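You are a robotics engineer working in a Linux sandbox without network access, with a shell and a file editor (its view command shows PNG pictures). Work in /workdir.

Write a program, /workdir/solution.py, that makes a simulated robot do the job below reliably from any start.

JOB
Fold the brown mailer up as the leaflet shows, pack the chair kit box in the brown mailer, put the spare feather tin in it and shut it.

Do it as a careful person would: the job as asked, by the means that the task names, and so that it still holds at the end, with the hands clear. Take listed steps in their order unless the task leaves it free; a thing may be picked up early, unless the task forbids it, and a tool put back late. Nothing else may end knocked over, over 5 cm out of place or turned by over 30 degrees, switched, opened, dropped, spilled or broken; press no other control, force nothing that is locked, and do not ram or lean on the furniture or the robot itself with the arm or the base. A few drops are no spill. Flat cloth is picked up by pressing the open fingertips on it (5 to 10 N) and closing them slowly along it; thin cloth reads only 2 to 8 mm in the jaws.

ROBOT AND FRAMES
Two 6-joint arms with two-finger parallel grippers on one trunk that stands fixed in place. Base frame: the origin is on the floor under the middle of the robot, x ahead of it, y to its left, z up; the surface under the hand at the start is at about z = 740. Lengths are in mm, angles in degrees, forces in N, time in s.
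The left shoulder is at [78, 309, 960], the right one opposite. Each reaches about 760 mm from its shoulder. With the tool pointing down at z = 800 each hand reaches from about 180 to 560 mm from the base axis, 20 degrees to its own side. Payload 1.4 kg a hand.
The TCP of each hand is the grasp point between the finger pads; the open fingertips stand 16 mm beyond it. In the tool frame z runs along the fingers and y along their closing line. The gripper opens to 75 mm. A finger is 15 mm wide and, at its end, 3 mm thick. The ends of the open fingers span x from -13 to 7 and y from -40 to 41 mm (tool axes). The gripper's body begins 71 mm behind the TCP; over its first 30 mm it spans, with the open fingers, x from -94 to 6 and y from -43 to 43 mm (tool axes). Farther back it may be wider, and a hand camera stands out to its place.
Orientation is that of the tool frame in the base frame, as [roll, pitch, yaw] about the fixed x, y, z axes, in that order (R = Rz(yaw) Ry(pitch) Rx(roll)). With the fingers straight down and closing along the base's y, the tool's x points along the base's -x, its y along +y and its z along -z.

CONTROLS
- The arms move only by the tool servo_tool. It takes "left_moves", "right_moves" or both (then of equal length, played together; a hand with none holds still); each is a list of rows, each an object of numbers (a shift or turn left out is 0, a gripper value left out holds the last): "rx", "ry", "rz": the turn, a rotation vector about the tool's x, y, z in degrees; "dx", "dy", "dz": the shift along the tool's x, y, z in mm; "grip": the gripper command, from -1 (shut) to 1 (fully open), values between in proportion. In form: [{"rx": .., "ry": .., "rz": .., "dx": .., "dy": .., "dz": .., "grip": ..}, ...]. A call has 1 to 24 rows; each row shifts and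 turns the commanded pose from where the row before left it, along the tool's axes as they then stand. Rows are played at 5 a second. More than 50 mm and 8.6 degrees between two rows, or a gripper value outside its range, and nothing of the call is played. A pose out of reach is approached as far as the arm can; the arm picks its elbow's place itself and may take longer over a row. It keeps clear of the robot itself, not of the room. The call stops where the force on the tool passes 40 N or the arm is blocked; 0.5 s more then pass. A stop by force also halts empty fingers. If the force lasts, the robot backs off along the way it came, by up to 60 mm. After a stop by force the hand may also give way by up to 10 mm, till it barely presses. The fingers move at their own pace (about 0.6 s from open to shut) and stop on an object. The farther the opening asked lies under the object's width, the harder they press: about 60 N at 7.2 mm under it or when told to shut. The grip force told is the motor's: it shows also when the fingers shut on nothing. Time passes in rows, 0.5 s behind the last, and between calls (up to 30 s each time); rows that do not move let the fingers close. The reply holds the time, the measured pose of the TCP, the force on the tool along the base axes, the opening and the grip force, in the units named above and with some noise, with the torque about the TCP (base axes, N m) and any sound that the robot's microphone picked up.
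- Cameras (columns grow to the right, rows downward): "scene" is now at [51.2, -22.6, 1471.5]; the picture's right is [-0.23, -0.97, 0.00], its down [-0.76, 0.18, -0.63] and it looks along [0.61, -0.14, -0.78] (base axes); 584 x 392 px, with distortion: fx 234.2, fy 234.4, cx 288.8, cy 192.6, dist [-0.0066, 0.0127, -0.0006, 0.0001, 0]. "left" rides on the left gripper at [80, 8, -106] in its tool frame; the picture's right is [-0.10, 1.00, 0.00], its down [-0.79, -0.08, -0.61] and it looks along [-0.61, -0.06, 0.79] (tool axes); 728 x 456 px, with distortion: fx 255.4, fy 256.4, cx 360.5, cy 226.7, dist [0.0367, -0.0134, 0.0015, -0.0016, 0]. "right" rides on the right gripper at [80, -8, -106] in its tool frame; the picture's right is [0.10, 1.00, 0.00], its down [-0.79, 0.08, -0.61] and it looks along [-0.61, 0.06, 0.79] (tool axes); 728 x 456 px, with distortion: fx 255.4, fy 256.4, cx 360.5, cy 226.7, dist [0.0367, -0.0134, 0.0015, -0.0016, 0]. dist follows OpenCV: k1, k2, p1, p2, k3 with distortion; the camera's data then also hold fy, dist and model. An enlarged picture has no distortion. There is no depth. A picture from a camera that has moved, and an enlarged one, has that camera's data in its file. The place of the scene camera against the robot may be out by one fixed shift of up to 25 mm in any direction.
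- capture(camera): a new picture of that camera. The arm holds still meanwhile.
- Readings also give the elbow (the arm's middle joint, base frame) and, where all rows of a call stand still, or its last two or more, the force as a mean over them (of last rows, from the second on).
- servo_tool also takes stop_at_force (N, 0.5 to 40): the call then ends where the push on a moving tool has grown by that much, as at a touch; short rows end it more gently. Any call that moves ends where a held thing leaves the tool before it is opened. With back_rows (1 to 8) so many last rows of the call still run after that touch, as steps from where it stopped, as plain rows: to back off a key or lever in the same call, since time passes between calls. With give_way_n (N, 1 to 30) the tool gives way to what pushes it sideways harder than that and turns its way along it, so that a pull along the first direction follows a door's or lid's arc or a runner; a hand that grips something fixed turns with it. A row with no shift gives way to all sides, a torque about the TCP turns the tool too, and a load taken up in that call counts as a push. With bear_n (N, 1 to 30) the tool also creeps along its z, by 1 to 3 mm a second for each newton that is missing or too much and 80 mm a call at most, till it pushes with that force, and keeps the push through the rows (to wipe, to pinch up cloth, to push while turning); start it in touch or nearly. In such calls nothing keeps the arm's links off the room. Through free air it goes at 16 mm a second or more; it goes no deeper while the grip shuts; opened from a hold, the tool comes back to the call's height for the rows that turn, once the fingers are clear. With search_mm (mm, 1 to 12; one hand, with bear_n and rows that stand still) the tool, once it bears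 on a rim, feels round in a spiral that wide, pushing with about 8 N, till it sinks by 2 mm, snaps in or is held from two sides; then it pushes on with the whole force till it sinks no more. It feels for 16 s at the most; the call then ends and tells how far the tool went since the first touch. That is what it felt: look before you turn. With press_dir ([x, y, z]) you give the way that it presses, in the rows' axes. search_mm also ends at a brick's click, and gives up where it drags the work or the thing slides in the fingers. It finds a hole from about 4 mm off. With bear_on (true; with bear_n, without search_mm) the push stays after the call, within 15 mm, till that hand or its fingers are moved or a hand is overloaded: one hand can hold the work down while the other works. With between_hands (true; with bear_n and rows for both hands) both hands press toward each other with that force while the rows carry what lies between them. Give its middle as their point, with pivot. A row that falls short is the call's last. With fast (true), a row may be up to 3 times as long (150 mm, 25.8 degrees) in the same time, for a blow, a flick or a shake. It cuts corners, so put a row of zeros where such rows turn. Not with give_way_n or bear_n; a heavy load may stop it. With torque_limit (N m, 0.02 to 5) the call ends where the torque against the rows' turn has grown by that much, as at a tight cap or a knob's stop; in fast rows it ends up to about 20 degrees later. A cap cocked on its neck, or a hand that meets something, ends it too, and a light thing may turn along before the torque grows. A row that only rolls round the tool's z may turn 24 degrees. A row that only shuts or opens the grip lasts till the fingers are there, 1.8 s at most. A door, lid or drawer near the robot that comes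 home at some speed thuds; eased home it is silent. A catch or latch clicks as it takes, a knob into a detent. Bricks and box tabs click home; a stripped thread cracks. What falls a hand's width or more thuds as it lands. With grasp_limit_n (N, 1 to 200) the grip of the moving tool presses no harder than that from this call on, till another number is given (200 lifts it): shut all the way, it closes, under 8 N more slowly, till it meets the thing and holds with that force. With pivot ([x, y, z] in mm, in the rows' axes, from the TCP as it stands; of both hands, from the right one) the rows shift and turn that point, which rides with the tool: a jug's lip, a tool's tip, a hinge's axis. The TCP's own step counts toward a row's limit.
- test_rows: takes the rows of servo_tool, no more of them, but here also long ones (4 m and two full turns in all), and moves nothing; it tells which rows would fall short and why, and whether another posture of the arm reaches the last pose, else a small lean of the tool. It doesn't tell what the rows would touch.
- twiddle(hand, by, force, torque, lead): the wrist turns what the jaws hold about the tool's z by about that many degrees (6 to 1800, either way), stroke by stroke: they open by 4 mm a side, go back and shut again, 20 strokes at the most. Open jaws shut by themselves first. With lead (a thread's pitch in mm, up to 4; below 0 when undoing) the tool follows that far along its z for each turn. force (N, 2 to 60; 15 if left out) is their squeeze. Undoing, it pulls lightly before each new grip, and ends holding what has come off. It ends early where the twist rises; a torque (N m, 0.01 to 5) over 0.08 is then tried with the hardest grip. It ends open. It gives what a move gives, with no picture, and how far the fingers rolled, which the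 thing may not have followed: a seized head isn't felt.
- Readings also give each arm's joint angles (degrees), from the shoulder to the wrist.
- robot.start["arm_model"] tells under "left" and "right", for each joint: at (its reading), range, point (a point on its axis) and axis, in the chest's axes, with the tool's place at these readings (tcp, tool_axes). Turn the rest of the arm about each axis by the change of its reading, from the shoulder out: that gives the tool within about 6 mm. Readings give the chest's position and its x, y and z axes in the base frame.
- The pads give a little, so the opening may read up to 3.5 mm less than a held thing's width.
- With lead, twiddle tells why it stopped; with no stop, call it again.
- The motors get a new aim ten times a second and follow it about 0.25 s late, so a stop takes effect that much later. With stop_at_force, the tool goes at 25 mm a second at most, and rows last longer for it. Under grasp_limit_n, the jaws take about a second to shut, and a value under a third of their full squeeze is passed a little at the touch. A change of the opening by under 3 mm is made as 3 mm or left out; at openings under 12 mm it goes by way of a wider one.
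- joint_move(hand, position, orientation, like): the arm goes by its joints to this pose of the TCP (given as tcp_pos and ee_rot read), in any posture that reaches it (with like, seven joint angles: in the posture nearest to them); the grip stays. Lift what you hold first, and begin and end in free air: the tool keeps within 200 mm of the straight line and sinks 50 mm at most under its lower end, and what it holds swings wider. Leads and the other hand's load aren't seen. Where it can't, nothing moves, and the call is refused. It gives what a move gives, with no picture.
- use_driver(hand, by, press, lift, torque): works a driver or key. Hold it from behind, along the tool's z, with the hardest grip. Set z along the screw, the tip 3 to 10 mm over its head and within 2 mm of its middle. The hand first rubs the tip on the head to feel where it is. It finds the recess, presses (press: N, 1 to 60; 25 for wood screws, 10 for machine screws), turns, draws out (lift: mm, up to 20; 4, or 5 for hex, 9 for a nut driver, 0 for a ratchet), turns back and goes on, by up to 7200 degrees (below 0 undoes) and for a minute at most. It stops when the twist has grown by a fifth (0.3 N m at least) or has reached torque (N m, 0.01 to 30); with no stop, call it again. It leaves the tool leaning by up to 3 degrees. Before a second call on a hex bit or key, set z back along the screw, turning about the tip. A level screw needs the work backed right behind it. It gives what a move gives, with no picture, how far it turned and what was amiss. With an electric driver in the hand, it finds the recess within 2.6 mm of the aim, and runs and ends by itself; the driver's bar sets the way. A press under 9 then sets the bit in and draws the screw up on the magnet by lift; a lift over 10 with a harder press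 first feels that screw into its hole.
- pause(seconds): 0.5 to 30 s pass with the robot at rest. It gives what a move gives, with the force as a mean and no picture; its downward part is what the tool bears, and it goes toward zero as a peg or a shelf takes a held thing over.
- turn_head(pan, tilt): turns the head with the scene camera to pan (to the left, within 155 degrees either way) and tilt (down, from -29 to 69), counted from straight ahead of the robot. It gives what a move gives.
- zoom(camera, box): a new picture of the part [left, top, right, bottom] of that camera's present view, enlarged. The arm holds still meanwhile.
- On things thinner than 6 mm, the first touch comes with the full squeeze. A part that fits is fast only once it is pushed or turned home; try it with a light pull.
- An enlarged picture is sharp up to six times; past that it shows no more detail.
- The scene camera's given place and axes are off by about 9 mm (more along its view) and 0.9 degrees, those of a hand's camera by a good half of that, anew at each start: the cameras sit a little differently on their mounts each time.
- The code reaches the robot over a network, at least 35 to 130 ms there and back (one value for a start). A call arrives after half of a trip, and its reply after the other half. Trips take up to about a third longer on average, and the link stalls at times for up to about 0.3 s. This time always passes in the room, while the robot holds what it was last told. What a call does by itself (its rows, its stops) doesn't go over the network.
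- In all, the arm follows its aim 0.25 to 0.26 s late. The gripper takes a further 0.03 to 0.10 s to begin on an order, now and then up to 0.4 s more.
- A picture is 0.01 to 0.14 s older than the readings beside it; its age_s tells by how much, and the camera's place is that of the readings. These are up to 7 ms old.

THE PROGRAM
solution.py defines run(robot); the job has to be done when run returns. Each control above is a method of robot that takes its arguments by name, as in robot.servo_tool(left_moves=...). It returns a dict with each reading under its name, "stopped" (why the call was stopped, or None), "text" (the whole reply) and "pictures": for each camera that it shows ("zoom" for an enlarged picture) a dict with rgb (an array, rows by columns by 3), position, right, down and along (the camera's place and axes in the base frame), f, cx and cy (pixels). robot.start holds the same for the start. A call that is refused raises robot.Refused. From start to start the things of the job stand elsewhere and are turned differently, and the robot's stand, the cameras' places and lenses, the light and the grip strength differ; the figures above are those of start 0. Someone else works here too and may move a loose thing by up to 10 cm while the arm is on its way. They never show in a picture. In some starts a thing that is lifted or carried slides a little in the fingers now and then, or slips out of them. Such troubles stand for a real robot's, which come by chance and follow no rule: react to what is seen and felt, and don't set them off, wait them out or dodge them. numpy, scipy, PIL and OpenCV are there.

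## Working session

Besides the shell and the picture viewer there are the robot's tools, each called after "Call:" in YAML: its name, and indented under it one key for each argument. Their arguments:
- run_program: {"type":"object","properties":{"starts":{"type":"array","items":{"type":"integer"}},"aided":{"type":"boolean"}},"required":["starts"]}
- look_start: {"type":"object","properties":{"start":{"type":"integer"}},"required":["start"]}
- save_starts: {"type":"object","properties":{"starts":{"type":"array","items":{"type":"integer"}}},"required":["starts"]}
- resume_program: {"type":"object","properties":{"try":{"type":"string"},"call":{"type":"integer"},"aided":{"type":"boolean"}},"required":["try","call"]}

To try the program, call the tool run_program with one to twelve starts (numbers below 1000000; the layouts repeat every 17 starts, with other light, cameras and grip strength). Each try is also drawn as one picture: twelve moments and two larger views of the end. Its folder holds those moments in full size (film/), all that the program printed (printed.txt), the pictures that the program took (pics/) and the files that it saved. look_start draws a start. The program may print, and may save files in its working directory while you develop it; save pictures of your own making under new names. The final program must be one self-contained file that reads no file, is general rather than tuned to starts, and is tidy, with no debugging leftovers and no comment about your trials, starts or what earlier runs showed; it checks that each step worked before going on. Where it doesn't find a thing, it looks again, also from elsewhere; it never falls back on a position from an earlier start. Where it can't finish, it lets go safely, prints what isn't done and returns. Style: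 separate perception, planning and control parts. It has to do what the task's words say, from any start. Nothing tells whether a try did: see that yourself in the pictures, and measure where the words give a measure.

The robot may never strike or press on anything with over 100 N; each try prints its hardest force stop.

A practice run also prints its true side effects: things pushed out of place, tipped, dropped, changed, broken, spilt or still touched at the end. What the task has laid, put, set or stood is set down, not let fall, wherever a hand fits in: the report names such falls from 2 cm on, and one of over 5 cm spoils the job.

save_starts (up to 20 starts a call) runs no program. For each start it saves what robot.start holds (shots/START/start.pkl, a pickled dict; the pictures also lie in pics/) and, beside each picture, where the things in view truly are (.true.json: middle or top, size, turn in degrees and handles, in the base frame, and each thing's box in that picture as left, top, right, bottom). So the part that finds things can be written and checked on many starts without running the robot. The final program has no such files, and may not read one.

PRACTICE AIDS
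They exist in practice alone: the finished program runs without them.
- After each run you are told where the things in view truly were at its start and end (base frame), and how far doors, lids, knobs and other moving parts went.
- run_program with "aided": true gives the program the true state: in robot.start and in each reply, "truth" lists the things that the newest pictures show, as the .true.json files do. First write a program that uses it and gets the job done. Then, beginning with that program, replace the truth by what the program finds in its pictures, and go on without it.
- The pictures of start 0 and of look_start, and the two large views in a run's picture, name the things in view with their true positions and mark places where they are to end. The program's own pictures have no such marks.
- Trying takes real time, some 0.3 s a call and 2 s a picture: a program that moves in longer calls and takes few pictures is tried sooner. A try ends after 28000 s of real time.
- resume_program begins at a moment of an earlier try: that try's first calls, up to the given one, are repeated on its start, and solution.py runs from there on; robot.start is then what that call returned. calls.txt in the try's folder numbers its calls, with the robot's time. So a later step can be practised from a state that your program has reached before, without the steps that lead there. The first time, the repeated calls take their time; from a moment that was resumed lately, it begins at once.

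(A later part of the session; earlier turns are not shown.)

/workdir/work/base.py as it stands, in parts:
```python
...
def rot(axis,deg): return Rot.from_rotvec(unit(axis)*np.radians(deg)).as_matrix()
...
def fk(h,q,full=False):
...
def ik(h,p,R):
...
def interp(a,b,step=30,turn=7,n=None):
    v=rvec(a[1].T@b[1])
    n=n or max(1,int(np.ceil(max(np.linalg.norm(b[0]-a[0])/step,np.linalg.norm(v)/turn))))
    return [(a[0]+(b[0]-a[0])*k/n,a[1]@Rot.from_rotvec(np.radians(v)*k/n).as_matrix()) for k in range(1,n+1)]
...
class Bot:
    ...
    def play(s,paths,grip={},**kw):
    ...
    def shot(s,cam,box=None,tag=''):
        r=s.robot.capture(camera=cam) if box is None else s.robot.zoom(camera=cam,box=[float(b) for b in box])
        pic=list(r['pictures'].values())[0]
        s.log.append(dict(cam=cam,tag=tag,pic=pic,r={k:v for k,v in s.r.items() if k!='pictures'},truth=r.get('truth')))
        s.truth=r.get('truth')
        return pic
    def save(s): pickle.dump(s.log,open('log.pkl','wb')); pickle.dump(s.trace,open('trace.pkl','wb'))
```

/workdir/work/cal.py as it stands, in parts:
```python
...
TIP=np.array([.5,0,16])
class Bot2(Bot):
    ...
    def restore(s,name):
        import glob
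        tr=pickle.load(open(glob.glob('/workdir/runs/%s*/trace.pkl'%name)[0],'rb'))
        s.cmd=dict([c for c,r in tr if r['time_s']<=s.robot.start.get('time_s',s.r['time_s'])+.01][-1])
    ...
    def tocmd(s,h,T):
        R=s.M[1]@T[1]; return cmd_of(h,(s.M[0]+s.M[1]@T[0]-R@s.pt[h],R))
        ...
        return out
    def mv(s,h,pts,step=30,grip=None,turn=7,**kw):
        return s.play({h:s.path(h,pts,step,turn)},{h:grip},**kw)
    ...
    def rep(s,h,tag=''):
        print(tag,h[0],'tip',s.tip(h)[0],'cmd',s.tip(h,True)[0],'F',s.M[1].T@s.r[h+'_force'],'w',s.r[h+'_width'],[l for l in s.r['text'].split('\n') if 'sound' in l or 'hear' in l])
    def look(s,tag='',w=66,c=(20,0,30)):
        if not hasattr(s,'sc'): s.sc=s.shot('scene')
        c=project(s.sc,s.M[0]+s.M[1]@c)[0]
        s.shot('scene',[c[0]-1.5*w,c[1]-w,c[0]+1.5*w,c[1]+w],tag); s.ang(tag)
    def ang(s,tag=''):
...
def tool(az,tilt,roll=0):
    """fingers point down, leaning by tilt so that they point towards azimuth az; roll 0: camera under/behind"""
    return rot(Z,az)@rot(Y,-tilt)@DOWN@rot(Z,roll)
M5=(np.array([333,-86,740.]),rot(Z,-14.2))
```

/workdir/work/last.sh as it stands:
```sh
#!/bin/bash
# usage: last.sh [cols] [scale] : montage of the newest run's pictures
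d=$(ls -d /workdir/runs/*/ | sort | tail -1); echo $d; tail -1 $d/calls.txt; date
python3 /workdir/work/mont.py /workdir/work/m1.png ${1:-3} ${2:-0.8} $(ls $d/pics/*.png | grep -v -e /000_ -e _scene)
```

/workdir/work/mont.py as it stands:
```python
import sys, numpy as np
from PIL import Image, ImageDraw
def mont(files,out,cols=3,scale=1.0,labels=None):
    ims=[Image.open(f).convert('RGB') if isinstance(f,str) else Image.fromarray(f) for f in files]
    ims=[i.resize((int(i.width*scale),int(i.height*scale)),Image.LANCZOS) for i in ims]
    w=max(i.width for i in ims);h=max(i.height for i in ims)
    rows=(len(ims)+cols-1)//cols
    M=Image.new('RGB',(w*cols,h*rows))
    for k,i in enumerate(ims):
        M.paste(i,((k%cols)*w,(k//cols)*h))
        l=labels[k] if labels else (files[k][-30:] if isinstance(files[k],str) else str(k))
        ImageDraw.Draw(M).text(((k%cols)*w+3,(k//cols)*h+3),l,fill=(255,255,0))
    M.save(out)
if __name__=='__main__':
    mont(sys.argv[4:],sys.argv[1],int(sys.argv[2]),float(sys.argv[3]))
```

Call:
resume_program:
  try: "011_start5"
  call: 21
  aided: true

```text
start 5: the program ran to its end; ended at 34 s after 11 calls; force stops 0; side effects: mailer is still touched; mailer left inner is still touched; picture: runs/012_start5/film.png
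truly, at the start (base frame, mm): brown mailer middle [333.0, -86.0, 741.0], turned -104.0 degrees; chair kit box middle [415.0, 236.0, 751.0], turned 153.0 degrees; brown mailer inside top [337.0, -87.0, 743.0], turned -104.0 degrees; spare feather tin middle [224.0, 109.0, 749.0], turned 68.0 degrees; brown mailer front wall middle [252.0, -66.0, 741.0], turned to 0.0 degrees (shut 90.0, open 0.0); brown mailer back wall middle [415.0, -107.0, 741.0], turned to -0.0 degrees (shut 90.0, open 0.0); brown mailer left inner wall middle [384.0, 114.0, 741.0], turned to -0.0 degrees (shut 90.0, open 0.0); brown mailer right outer wall middle [300.0, -218.0, 741.0], turned to -0.0 degrees (shut 90.0, open 0.0); brown mailer right front ear middle [223.0, -185.0, 741.0], turned to -0.0 degrees (shut 90.0, open 0.0); brown mailer right back ear middle [383.0, -225.0, 741.0], turned to 0.0 degrees (shut 90.0, open 0.0); brown mailer left wall top middle [375.0, 81.0, 741.0], turned to -0.0 degrees (shut 90.0, open 0.0); brown mailer right wall top middle [291.0, -253.0, 741.0], turned to -0.0 degrees (shut 90.0, open 0.0); brown mailer left outer wall middle [366.0, 46.0, 741.0], turned to -0.0 degrees (shut 90.0, open 0.0); brown mailer left front ear middle [283.0, 53.0, 741.0], turned to -0.0 degrees (shut 90.0, open 0.0); brown mailer left back ear middle [443.0, 13.0, 741.0], turned to 0.0 degrees (shut 90.0, open 0.0); brown mailer lid middle [495.0, -127.0, 741.0], turned to -0.0 degrees (shut 90.0, open 0.0)
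truly, at the end (base frame, mm): brown mailer middle [333.0, -86.0, 741.0], turned -104.0 degrees; chair kit box middle [415.0, 236.0, 751.0], turned 153.0 degrees; brown mailer inside top [337.0, -87.0, 743.0], turned -104.0 degrees; spare feather tin middle [224.0, 109.0, 749.0], turned 68.0 degrees; brown mailer left inner wall middle [384.0, 114.0, 742.0], turned to 0.6 degrees (shut 90.0, open 0.0); brown mailer right outer wall middle [300.0, -218.0, 741.0], turned to 0.0 degrees (shut 90.0, open 0.0); brown mailer left wall top middle [375.0, 80.0, 742.0], turned to 0.6 degrees (shut 90.0, open 0.0); brown mailer right front ear middle [223.0, -185.0, 742.0], turned to 0.0 degrees (shut 90.0, open 0.0); brown mailer right back ear middle [383.0, -225.0, 741.0], turned to 0.0 degrees (shut 90.0, open 0.0); brown mailer right wall top middle [291.0, -253.0, 742.0], turned to -0.0 degrees (shut 90.0, open 0.0); brown mailer left outer wall middle [366.0, 46.0, 742.0], turned to 0.0 degrees (shut 90.0, open 0.0); brown mailer front wall middle [252.0, -66.0, 742.0], turned to 0.0 degrees (shut 90.0, open 0.0); brown mailer back wall middle [415.0, -107.0, 741.0], turned to 0.0 degrees (shut 90.0, open 0.0); brown mailer left front ear middle [283.0, 53.0, 742.0], turned to -0.0 degrees (shut 90.0, open 0.0); brown mailer right inner wall middle [283.0, -287.0, 742.0], turned to -0.0 degrees (shut 90.0, open 0.0); brown mailer left back ear middle [443.0, 13.0, 742.0], turned to -0.0 degrees (shut 90.0, open 0.0)
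truly, parts that move: brown mailer front wall turns from 90 (shut) to 0 (open) degrees: 0 at the start, 0 to 0 on the way, 0 at the end; brown mailer back wall turns from 90 (shut) to 0 (open) degrees: -0 at the start, -0 to -0 on the way, 0 at the end; brown mailer left inner wall turns from 90 (shut) to 0 (open) degrees: -0 at the start, -0 to 2.5 on the way, 0.6 at the end; brown mailer right outer wall turns from 90 (shut) to 0 (open) degrees: -0 at the start, -0 to -0 on the way, 0 at the end; brown mailer right front ear turns from 90 (shut) to 0 (open) degrees: -0 at the start, -0 to -0 on the way, 0 at the end; brown mailer right back ear turns from 90 (shut) to 0 (open) degrees: 0 at the start, 0 to 0 on the way, 0 at the end; brown mailer left wall top turns from 90 (shut) to 0 (open) degrees: -0 at the start, -0 to 2.8 on the way, 0.6 at the end; brown mailer right wall top turns from 90 (shut) to 0 (open) degrees: -0 at the start, -0 to -0 on the way, -0 at the end
 l tip [-24.7 238.5   1.8] cmd [-28. 230.  -2.] F [0.9 4.1 2.9] w 20.5 []
230 M[333.0, -86.0, 741.0] -104.0 t0 liw=1 lwt=1
 l tip [-24.  234.8   2.1] cmd [-28. 220.  -2.] F [1.9 8.2 5. ] w 20.5 []
220 M[333.0, -86.0, 741.0] -104.0 t0 liw=1 lwt=1
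 l tip [-23.8 233.9   1.8] cmd [-28. 210.  -2.] F [ 1.6 10.3  8.1] w 20.9 []
210 M[333.0, -86.0, 741.0] -104.0 t0 liw=1 lwt=1
 l tip [-24.  233.1   1.8] cmd [-28. 200.  -2.] F [ 0.3 13.1  9.6] w 20.9 []
200 M[333.0, -86.0, 741.0] -104.0 t0 liw=1 lwt=1
```

```bash
cd /workdir
python3 - <<'EOF'
s=open('/workdir/work/cal.py').read()
s=s.replace("    def mv(s,h","""    def loaded(s,h,T,F):
        C=s.tocmd(h,T);q=ik(h,*C);p,R,P,A=fk(h,q,True);t=p+R@s.pt[h];F=s.M[1]@F
        tau=np.array([A[j]@np.cross(t-P[j],F)/1000 for j in range(6)])
        return fk(h,q+np.degrees(tau/KJ))
    def fpath(s,h,pts,R,step=3):
        out=[];a=s.cmd[h]
        for p,F in pts:
            b=s.loaded(h,(np.array(p,float),R),np.array(F,float));out+=interp(a,b,step,4);a=b
        return out
    def fmv(s,h,pts,R,step=3,grip=None,**kw): return s.play({h:s.fpath(h,pts,R,step)},{h:grip},**kw)
    def mv(s,h""")
s=s.replace("TIP=","KJ=np.array([85,70,75,18,19,20.])\nTIP=",1)
open('/workdir/work/cal.py','w').write(s)
EOF
cat > work/e1.py <<'EOF'
def run(robot):
    B=Bot2(robot,M5);B.restore('012')
    B.pt['left']=np.array([.5,10,16])
    u=-26;RL=tool(-90,35,-90)
    B.fmv('left',[([u,235,1.5],[0,-9,0])],RL);B.rep('left')
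    for z,v in [(8,235),(16,234),(24,232),(32,229),(42,225),(55,218)]:
        B.fmv('left',[([u,v,z],[0,-9,1.5])],RL);B.rep('left');B.shot('left');B.ang(z)
    B.save()
EOF
cat work/base.py work/cal.py work/e1.py > solution.py
```

```text
(no output)
```

Call:
resume_program:
  try: "012_start5"
  call: 28
  aided: true

```text
start 5: the program ran to its end; ended at 42 s after 13 calls; force stops 0; side effects: mailer is still touched; mailer left inner is still touched; picture: runs/013_start5/film.png
truly, at the start (base frame, mm): brown mailer middle [333.0, -86.0, 741.0], turned -104.0 degrees; chair kit box middle [415.0, 236.0, 751.0], turned 153.0 degrees; brown mailer inside top [337.0, -87.0, 743.0], turned -104.0 degrees; spare feather tin middle [224.0, 109.0, 749.0], turned 68.0 degrees; brown mailer front wall middle [252.0, -66.0, 741.0], turned to 0.0 degrees (shut 90.0, open 0.0); brown mailer back wall middle [415.0, -107.0, 741.0], turned to -0.0 degrees (shut 90.0, open 0.0); brown mailer left inner wall middle [384.0, 114.0, 741.0], turned to -0.0 degrees (shut 90.0, open 0.0); brown mailer right outer wall middle [300.0, -218.0, 741.0], turned to -0.0 degrees (shut 90.0, open 0.0); brown mailer right front ear middle [223.0, -185.0, 741.0], turned to -0.0 degrees (shut 90.0, open 0.0); brown mailer right back ear middle [383.0, -225.0, 741.0], turned to 0.0 degrees (shut 90.0, open 0.0); brown mailer left wall top middle [375.0, 81.0, 741.0], turned to -0.0 degrees (shut 90.0, open 0.0); brown mailer right wall top middle [291.0, -253.0, 741.0], turned to -0.0 degrees (shut 90.0, open 0.0); brown mailer left outer wall middle [366.0, 46.0, 741.0], turned to -0.0 degrees (shut 90.0, open 0.0); brown mailer left front ear middle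 [283.0, 53.0, 741.0], turned to -0.0 degrees (shut 90.0, open 0.0); brown mailer left back ear middle [443.0, 13.0, 741.0], turned to 0.0 degrees (shut 90.0, open 0.0); brown mailer lid middle [495.0, -127.0, 741.0], turned to -0.0 degrees (shut 90.0, open 0.0)
truly, at the end (base frame, mm): brown mailer middle [333.0, -86.0, 741.0], turned -104.0 degrees; chair kit box middle [415.0, 236.0, 751.0], turned 153.0 degrees; brown mailer inside top [337.0, -87.0, 743.0], turned -104.0 degrees; spare feather tin middle [224.0, 109.0, 749.0], turned 68.0 degrees; brown mailer left inner wall middle [380.0, 101.0, 784.0], turned to 14.4 degrees (shut 90.0, open 0.0); brown mailer right outer wall middle [300.0, -218.0, 741.0], turned to 0.0 degrees (shut 90.0, open 0.0); brown mailer left wall top middle [374.0, 78.0, 758.0], turned to 21.7 degrees (shut 90.0, open 0.0); brown mailer right front ear middle [223.0, -185.0, 742.0], turned to 0.0 degrees (shut 90.0, open 0.0); brown mailer right back ear middle [383.0, -225.0, 741.0], turned to 0.0 degrees (shut 90.0, open 0.0); brown mailer right wall top middle [291.0, -253.0, 742.0], turned to -0.0 degrees (shut 90.0, open 0.0); brown mailer left outer wall middle [366.0, 45.0, 749.0], turned to 13.0 degrees (shut 90.0, open 0.0); brown mailer front wall middle [252.0, -66.0, 742.0], turned to 0.0 degrees (shut 90.0, open 0.0); brown mailer back wall middle [415.0, -107.0, 741.0], turned to 0.0 degrees (shut 90.0, open 0.0); brown mailer left front ear middle [283.0, 53.0, 742.0], turned to -0.0 degrees (shut 90.0, open 0.0); brown mailer right inner wall middle [283.0, -287.0, 742.0], turned to -0.0 degrees (shut 90.0, open 0.0); brown mailer left back ear middle [443.0, 13.0, 742.0], turned to 0.0 degrees (shut 90.0, open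 0.0)
truly, parts that move: brown mailer front wall turns from 90 (shut) to 0 (open) degrees: 0 at the start, 0 to 0 on the way, 0 at the end; brown mailer back wall turns from 90 (shut) to 0 (open) degrees: -0 at the start, -0 to -0 on the way, 0 at the end; brown mailer left inner wall turns from 90 (shut) to 0 (open) degrees: -0 at the start, -0 to 14.4 on the way, 14.4 at the end; brown mailer right outer wall turns from 90 (shut) to 0 (open) degrees: -0 at the start, -0 to -0 on the way, 0 at the end; brown mailer right front ear turns from 90 (shut) to 0 (open) degrees: -0 at the start, -0 to -0 on the way, 0 at the end; brown mailer right back ear turns from 90 (shut) to 0 (open) degrees: 0 at the start, 0 to 0 on the way, 0 at the end; brown mailer left wall top turns from 90 (shut) to 0 (open) degrees: -0 at the start, -0 to 21.7 on the way, 21.7 at the end; brown mailer right wall top turns from 90 (shut) to 0 (open) degrees: -0 at the start, -0 to -0 on the way, -0 at the end
 l tip [-25.2 234.3   2.7] cmd [-31.6 211.7   8.6] F [-2.8  5.1  3.2] w 20.9 []
 l tip [-25.1 233.8   6. ] cmd [-30.2 210.6  18.5] F [-0.4  5.9 -2.1] w 20.9 []
8 M[333.0, -86.0, 741.0] -104.0 t0 liw=1 lwt=1 low=1
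 l tip [-26.1 226.4  17.1] cmd [-30.1 209.6  26.5] F [ 1.3  4.8 -0.4] w 20.9 []
16 M[333.0, -86.0, 741.0] -104.0 t0 liw=5 lwt=5 low=6
 l tip [-26.2 224.   24.7] cmd [-30.  207.6  34.6] F [ 0.5  4.7 -0.2] w 20.9 []
24 M[333.0, -86.0, 741.0] -104.0 t0 liw=7 lwt=7 low=7
 l tip [-26.5 220.8  33.3] cmd [-29.8 204.6  42.7] F [-0.3  4.7 -0.9] w 20.9 []
32 M[333.0, -86.0, 741.0] -104.0 t0 liw=10 lwt=10 low=8
 l tip [-26.4 215.5  43.1] cmd [-29.6 200.7  52.9] F [0.1 3.7 0.6] w 20.5 []
42 M[333.0, -86.0, 741.0] -104.0 t0 liw=13 lwt=14 low=10
 l tip [-26.9 204.8  58. ] cmd [-29.3 193.7  66.1] F [ 0.1  4.  -0.1] w 20.5 []
55 M[333.0, -86.0, 741.0] -104.0 t0 liw=14 lwt=22 low=13
```

```bash
cd /workdir; cat > work/e1.py <<'EOF'
def run(robot):
    B=Bot2(robot,M5);B.restore('013')
    B.pt['left']=np.array([.5,10,16])
    u=-15;RL=tool(-90,35,-90)
    B.mv('left',[[-26,228,50],[-26,250,45]],step=6);B.shot('left');B.ang('free')
    B.pt['left']=TIP
    B.mv('left',[[u,250,8]],step=10,grip=-1)
    def arc(a,r): return [u,103.3+r*np.cos(np.radians(a)),1+r*np.sin(np.radians(a))]
    B.mv('left',[[u,215,6],[u,190,8],[u,170,15]],step=6);B.rep('left');B.shot('left');B.ang('in')
    B.mv('left',[arc(30,55),arc(45,55)],step=6);B.rep('left');B.shot('left');B.ang(45)
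    for a in [70,95,120]:
        B.mv('left',[arc(a-12,55),arc(a,55)],step=5);B.rep('left');B.look(a)
        B.mv('left',[arc(b,55) for b in range(a-10,20,-10)]+[[u,180,15]],step=10);B.look('rel')
        if a<120: B.mv('left',[arc(b,55) for b in range(20,a+1,10)],step=10)
    robot.pause(seconds=20);B.shot('left');B.ang('20s')
    B.save()
EOF
cat work/base.py work/cal.py work/e1.py > solution.py
```

```text
(no output)
```

Call:
resume_program:
  try: "013_start5"
  call: 40
  aided: true

```text
start 5: the program ran to its end; ended at 93 s after 24 calls; force stops 0; side effects: mailer is still touched; picture: runs/014_start5/film.png
truly, at the start (base frame, mm): brown mailer middle [333.0, -86.0, 741.0], turned -104.0 degrees; chair kit box middle [415.0, 236.0, 751.0], turned 153.0 degrees; brown mailer inside top [337.0, -87.0, 743.0], turned -104.0 degrees; spare feather tin middle [224.0, 109.0, 749.0], turned 68.0 degrees; brown mailer front wall middle [252.0, -66.0, 741.0], turned to 0.0 degrees (shut 90.0, open 0.0); brown mailer back wall middle [415.0, -107.0, 741.0], turned to -0.0 degrees (shut 90.0, open 0.0); brown mailer left inner wall middle [384.0, 114.0, 741.0], turned to -0.0 degrees (shut 90.0, open 0.0); brown mailer right outer wall middle [300.0, -218.0, 741.0], turned to -0.0 degrees (shut 90.0, open 0.0); brown mailer right front ear middle [223.0, -185.0, 741.0], turned to -0.0 degrees (shut 90.0, open 0.0); brown mailer right back ear middle [383.0, -225.0, 741.0], turned to 0.0 degrees (shut 90.0, open 0.0); brown mailer left wall top middle [375.0, 81.0, 741.0], turned to -0.0 degrees (shut 90.0, open 0.0); brown mailer right wall top middle [291.0, -253.0, 741.0], turned to -0.0 degrees (shut 90.0, open 0.0);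 brown mailer left outer wall middle [366.0, 46.0, 741.0], turned to -0.0 degrees (shut 90.0, open 0.0); brown mailer left front ear middle [283.0, 53.0, 741.0], turned to -0.0 degrees (shut 90.0, open 0.0); brown mailer left back ear middle [443.0, 13.0, 741.0], turned to 0.0 degrees (shut 90.0, open 0.0); brown mailer lid middle [495.0, -127.0, 741.0], turned to -0.0 degrees (shut 90.0, open 0.0)
truly, at the end (base frame, mm): brown mailer middle [331.0, -127.0, 741.0], turned -106.0 degrees; chair kit box middle [415.0, 236.0, 751.0], turned 153.0 degrees; brown mailer inside top [335.0, -128.0, 743.0], turned -106.0 degrees; spare feather tin middle [224.0, 109.0, 749.0], turned 68.0 degrees; brown mailer left inner wall middle [380.0, 49.0, 779.0], turned to 59.4 degrees (shut 90.0, open 0.0); brown mailer left wall top middle [377.0, 38.0, 747.0], turned to 12.2 degrees (shut 90.0, open 0.0); brown mailer right outer wall middle [295.0, -258.0, 742.0], turned to 0.1 degrees (shut 90.0, open 0.0); brown mailer front wall middle [251.0, -105.0, 742.0], turned to 0.2 degrees (shut 90.0, open 0.0); brown mailer left outer wall middle [368.0, 4.0, 744.0], turned to 4.0 degrees (shut 90.0, open 0.0); brown mailer back wall middle [413.0, -149.0, 741.0], turned to 0.0 degrees (shut 90.0, open 0.0); brown mailer right front ear middle [219.0, -223.0, 742.0], turned to 0.3 degrees (shut 90.0, open 0.0); brown mailer right back ear middle [378.0, -267.0, 742.0], turned to 0.3 degrees (shut 90.0, open 0.0); brown mailer right wall top middle [285.0, -293.0, 742.0], turned to -0.0 degrees (shut 90.0, open 0.0); brown mailer left front ear middle [285.0, 13.0, 742.0], turned to 0.0 degrees (shut 90.0, open 0.0); brown mailer right inner wall middle [276.0, -326.0, 742.0],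 turned to 0.0 degrees (shut 90.0, open 0.0); brown mailer left back ear middle [444.0, -31.0, 742.0], turned to 0.5 degrees (shut 90.0, open 0.0)
truly, parts that move: brown mailer front wall turns from 90 (shut) to 0 (open) degrees: 0 at the start, 0 to 0.2 on the way, 0.2 at the end; brown mailer back wall turns from 90 (shut) to 0 (open) degrees: -0 at the start, -0 to -0 on the way, 0 at the end; brown mailer left inner wall turns from 90 (shut) to 0 (open) degrees: -0 at the start, -1.2 to 117.2 on the way, 59.4 at the end; brown mailer right outer wall turns from 90 (shut) to 0 (open) degrees: -0 at the start, -0 to 0.2 on the way, 0.1 at the end; brown mailer right front ear turns from 90 (shut) to 0 (open) degrees: -0 at the start, -0 to 0.3 on the way, 0.3 at the end; brown mailer right back ear turns from 90 (shut) to 0 (open) degrees: 0 at the start, 0 to 0.3 on the way, 0.3 at the end; brown mailer left wall top turns from 90 (shut) to 0 (open) degrees: -0 at the start, -0 to 28.6 on the way, 12.2 at the end; brown mailer right wall top turns from 90 (shut) to 0 (open) degrees: -0 at the start, -0 to -0 on the way, -0 at the end
free M[333.0, -86.0, 741.0] -104.0 t0 lwt=6
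 l tip [ -6.7 222.4   1.8] cmd [-15. 170.  15.] F [ 0.2 15.   4. ] w 0.0 []
in M[334.0, -99.0, 741.0] -105.0 t0 liw=-1 lwt=4
 l tip [ -3.7 192.4  22.5] cmd [-15.  142.2  39.9] F [ 1.7 13.6  2.5] w 0.0 []
45 M[331.0, -124.0, 741.0] -105.0 t0 liw=8 lwt=13 lbe=0
 l tip [-10.5 130.4  49.6] cmd [-15.  122.1  52.7] F [1.  2.1 1.1] w 0.0 []
70 M[331.0, -128.0, 741.0] -106.0 t0 liw=60 lwt=28 low=10 lbe=0
rel M[331.0, -128.0, 741.0] -106.0 t0 liw=28 lwt=10 low=1 lbe=0
 l tip [-15.  105.9  51. ] cmd [-15.   98.5  55.8] F [-1.8  4.   2.7] w 0.0 []
95 M[331.0, -127.0, 741.0] -106.0 t0 liw=88 lwt=29 low=19 lbe=0
rel M[331.0, -127.0, 741.0] -106.0 t0 liw=43 lwt=12 low=5 lbe=0
 l tip [-15.   79.3  47.3] cmd [-15.   75.8  48.6] F [-4.6  2.3  2.4] w 0.0 []
120 M[331.0, -127.0, 741.0] -106.0 t0 liw=117 low=12 lwt=24 lbe=0
rel M[331.0, -127.0, 741.0] -106.0 t0 liw=59 lwt=12 low=4 lbe=0
20s M[331.0, -127.0, 741.0] -106.0 t0 liw=59 lwt=12 low=4 lbe=0
```

```bash
cd /workdir; work/last.sh 4 .62
```

```text
/workdir/runs/014_start5/
64 92.5 s capture
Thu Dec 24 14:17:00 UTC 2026
```

View /workdir/work/m1.png

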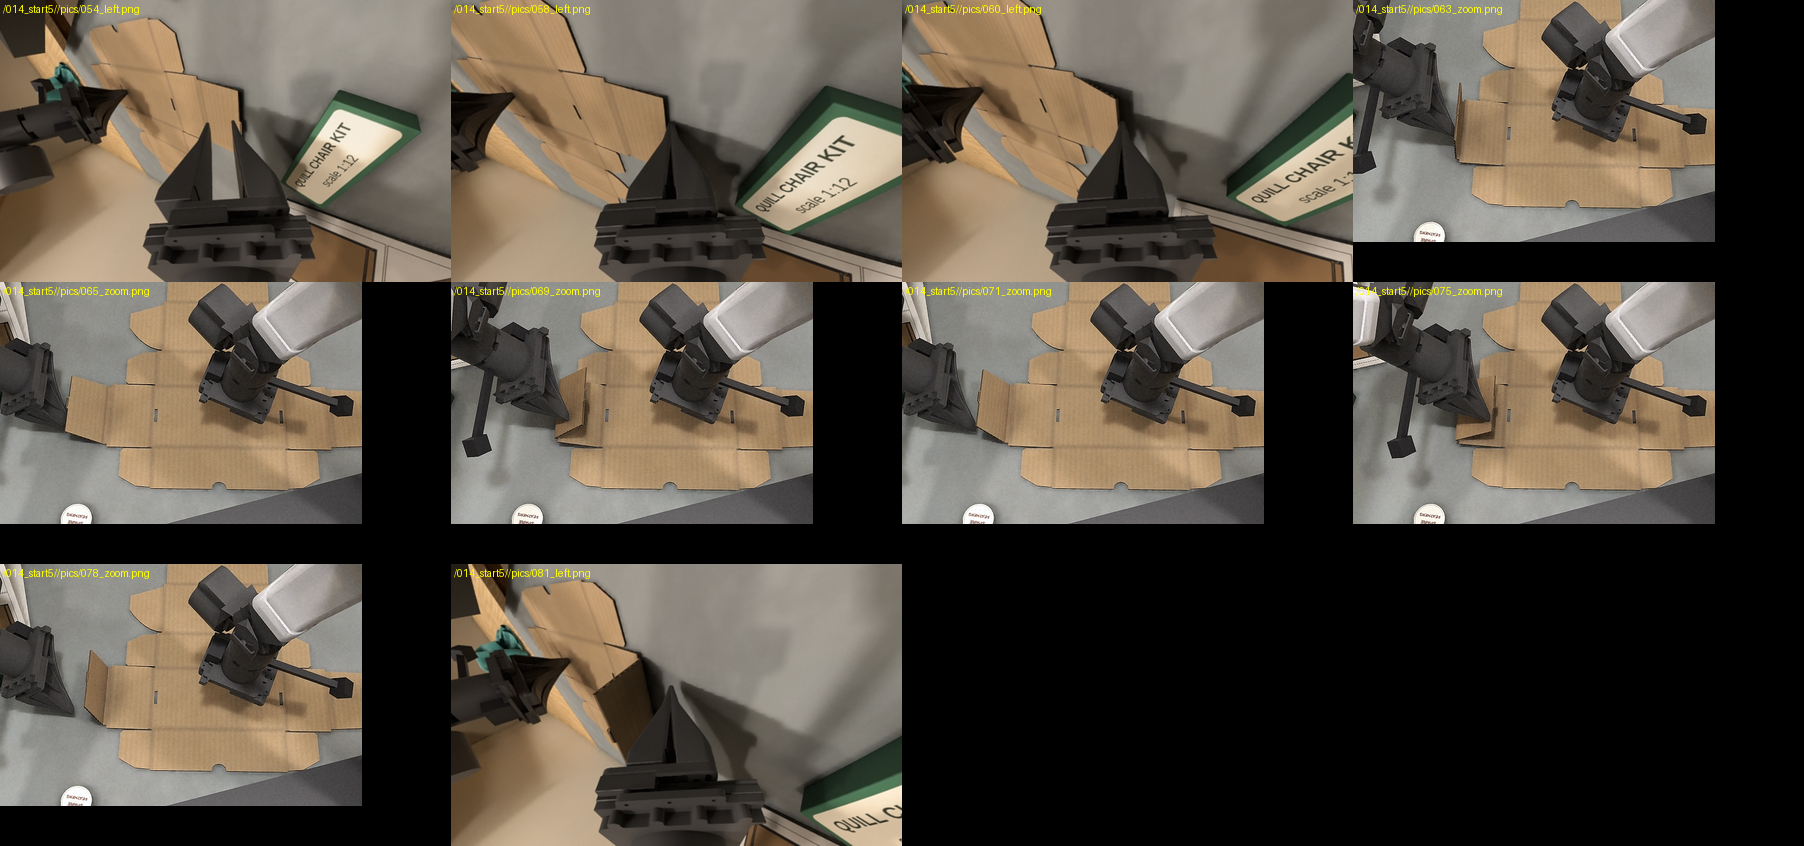

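```bash
cd /workdir
cat > work/e1.py <<'EOF'
def run(robot):
    B=Bot2(robot,(np.array([331,-127,740.]),rot(Z,-16)));B.restore('014')
    u=-15
    def arc(a,r=50): return [u,172+r*np.cos(np.radians(a)),8+r*np.sin(np.radians(a))]
    def sweep(a,b): B.mv('left',[arc(t) for t in np.linspace(a,b,8)],step=20)
    B.mv('left',[arc(50)])
    sweep(50,120);B.rep('left');B.shot('left');B.ang('120');robot.pause(seconds=30);B.shot('left');B.ang('30s')
    sweep(120,50);B.shot('left');B.ang('rel')
    for i in range(3): sweep(50,120);sweep(120,50)
    B.shot('left');B.ang('rel3')
    sweep(50,120)
    B.mv('left',[(arc(140),tool(-90,20,-90))],step=10);B.rep('left');B.shot('left');B.ang('140')
    for z in [25,12,4]:
        B.mv('left',[[u,128,z]],step=5);B.rep('left');B.shot('left');B.ang(z)
    sweep(160,50);B.shot('left');B.ang('rel')
    B.save()
EOF
cat work/base.py work/cal.py work/e1.py > solution.py
```

```text
(no output)
```

Call:
resume_program:
  try: "014_start5"
  call: 64
  aided: true

```text
start 5: the program ran to its end; ended at 153 s after 25 calls; force stops 0; side effects: mailer is still touched; picture: runs/015_start5/film.png
truly, at the start (base frame, mm): brown mailer middle [333.0, -86.0, 741.0], turned -104.0 degrees; chair kit box middle [415.0, 236.0, 751.0], turned 153.0 degrees; brown mailer inside top [337.0, -87.0, 743.0], turned -104.0 degrees; spare feather tin middle [224.0, 109.0, 749.0], turned 68.0 degrees; brown mailer front wall middle [252.0, -66.0, 741.0], turned to 0.0 degrees (shut 90.0, open 0.0); brown mailer back wall middle [415.0, -107.0, 741.0], turned to -0.0 degrees (shut 90.0, open 0.0); brown mailer left inner wall middle [384.0, 114.0, 741.0], turned to -0.0 degrees (shut 90.0, open 0.0); brown mailer right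 outer wall middle [300.0, -218.0, 741.0], turned to -0.0 degrees (shut 90.0, open 0.0); brown mailer right front ear middle [223.0, -185.0, 741.0], turned to -0.0 degrees (shut 90.0, open 0.0); brown mailer right back ear middle [383.0, -225.0, 741.0], turned to 0.0 degrees (shut 90.0, open 0.0); brown mailer left wall top middle [375.0, 81.0, 741.0], turned to -0.0 degrees (shut 90.0, open 0.0); brown mailer right wall top middle [291.0, -253.0, 741.0], turned to -0.0 degrees (shut 90.0, open 0.0); brown mailer left outer wall middle [366.0, 46.0, 741.0], turned to -0.0 degrees (shut 90.0, open 0.0); brown mailer left front ear middle [283.0, 53.0, 741.0], turned to -0.0 degrees (shut 90.0, open 0.0); brown mailer left back ear middle [443.0, 13.0, 741.0], turned to 0.0 degrees (shut 90.0, open 0.0); brown mailer lid middle [495.0, -127.0, 741.0], turned to -0.0 degrees (shut 90.0, open 0.0)
truly, at the end (base frame, mm): brown mailer middle [332.0, -126.0, 741.0], turned -105.0 degrees; chair kit box middle [415.0, 236.0, 751.0], turned 153.0 degrees; brown mailer inside top [336.0, -127.0, 743.0], turned -105.0 degrees; spare feather tin middle [224.0, 109.0, 749.0], turned 68.0 degrees; brown mailer left inner wall middle [377.0, 38.0, 779.0], turned to 82.5 degrees (shut 90.0, open 0.0); brown mailer left wall top middle [378.0, 39.0, 747.0], turned to 12.4 degrees (shut 90.0, open 0.0); brown mailer right outer wall middle [296.0, -257.0, 742.0], turned to 0.1 degrees (shut 90.0, open 0.0); brown mailer left outer wall middle [368.0, 5.0, 744.0], turned to 4.1 degrees (shut 90.0, open 0.0); brown mailer front wall middle [251.0, -104.0, 742.0], turned to 0.2 degrees (shut 90.0, open 0.0); brown mailer back wall middle [413.0, -148.0, 741.0], turned to 0.0 degrees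 (shut 90.0, open 0.0); brown mailer right front ear middle [220.0, -222.0, 742.0], turned to 0.2 degrees (shut 90.0, open 0.0); brown mailer right back ear middle [379.0, -266.0, 742.0], turned to 0.3 degrees (shut 90.0, open 0.0); brown mailer right wall top middle [286.0, -292.0, 742.0], turned to -0.0 degrees (shut 90.0, open 0.0); brown mailer left front ear middle [285.0, 14.0, 742.0], turned to 0.0 degrees (shut 90.0, open 0.0); brown mailer left back ear middle [444.0, -30.0, 742.0], turned to 0.4 degrees (shut 90.0, open 0.0); brown mailer right inner wall middle [277.0, -325.0, 742.0], turned to 0.0 degrees (shut 90.0, open 0.0)
truly, parts that move: brown mailer front wall turns from 90 (shut) to 0 (open) degrees: 0 at the start, 0 to 0.2 on the way, 0.2 at the end; brown mailer back wall turns from 90 (shut) to 0 (open) degrees: -0 at the start, -0 to -0 on the way, 0 at the end; brown mailer left inner wall turns from 90 (shut) to 0 (open) degrees: -0 at the start, -1.2 to 154 on the way, 82.5 at the end; brown mailer right outer wall turns from 90 (shut) to 0 (open) degrees: -0 at the start, -0 to 0.2 on the way, 0.1 at the end; brown mailer right front ear turns from 90 (shut) to 0 (open) degrees: -0 at the start, -0 to 0.3 on the way, 0.2 at the end; brown mailer right back ear turns from 90 (shut) to 0 (open) degrees: 0 at the start, 0 to 0.3 on the way, 0.3 at the end; brown mailer left wall top turns from 90 (shut) to 0 (open) degrees: -0 at the start, -0 to 28.6 on the way, 12.4 at the end; brown mailer right wall top turns from 90 (shut) to 0 (open) degrees: -0 at the start, -0 to -0 on the way, -0 at the end
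 l tip [-14.3 148.8  50.7] cmd [-15.  147.   51.3] F [-0.1  1.   0.3] w 0.0 []
120 M[331.0, -127.0, 741.0] -106.0 t0 liw=97 lwt=19 low=10 lbe=0
30s M[332.0, -126.0, 741.0] -105.0 t0 liw=98 lwt=19 low=10 lbe=0
rel M[332.0, -126.0, 741.0] -105.0 t0 liw=60 lwt=12 low=6 lbe=0
rel3 M[332.0, -126.0, 741.0] -105.0 t0 liw=60 lwt=12 low=6
 l tip [-14.4 138.1  38.8] cmd [-15.  133.7  40.1] F [2.7 1.1 0.6] w 0.0 []
140 M[332.0, -126.0, 741.0] -105.0 t0 liw=117 low=8 lwt=23
 l tip [-14.4 132.2  26.1] cmd [-15. 128.  25.] F [-0.2  3.3  2.4] w 0.0 []
25 M[332.0, -126.0, 741.0] -105.0 t0 liw=133 low=6 lwt=23
 l tip [-14.2 130.8  13.2] cmd [-15. 128.  12.] F [-3.2  1.6  2.5] w 0.0 []
12 M[332.0, -126.0, 741.0] -105.0 t0 liw=147 lwt=23
 l tip [-14.3 130.1   6.8] cmd [-15. 128.   4.] F [-1.   1.7  2.8] w 0.0 []
4 M[332.0, -126.0, 741.0] -105.0 t0 liw=154 lwt=25
rel M[332.0, -126.0, 741.0] -105.0 t0 liw=82 lwt=12 low=4
```

```bash
cd /workdir; work/last.sh 3 .55
```

```text
/workdir/runs/015_start5/
89 152.8 s capture
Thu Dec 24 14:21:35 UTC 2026
```

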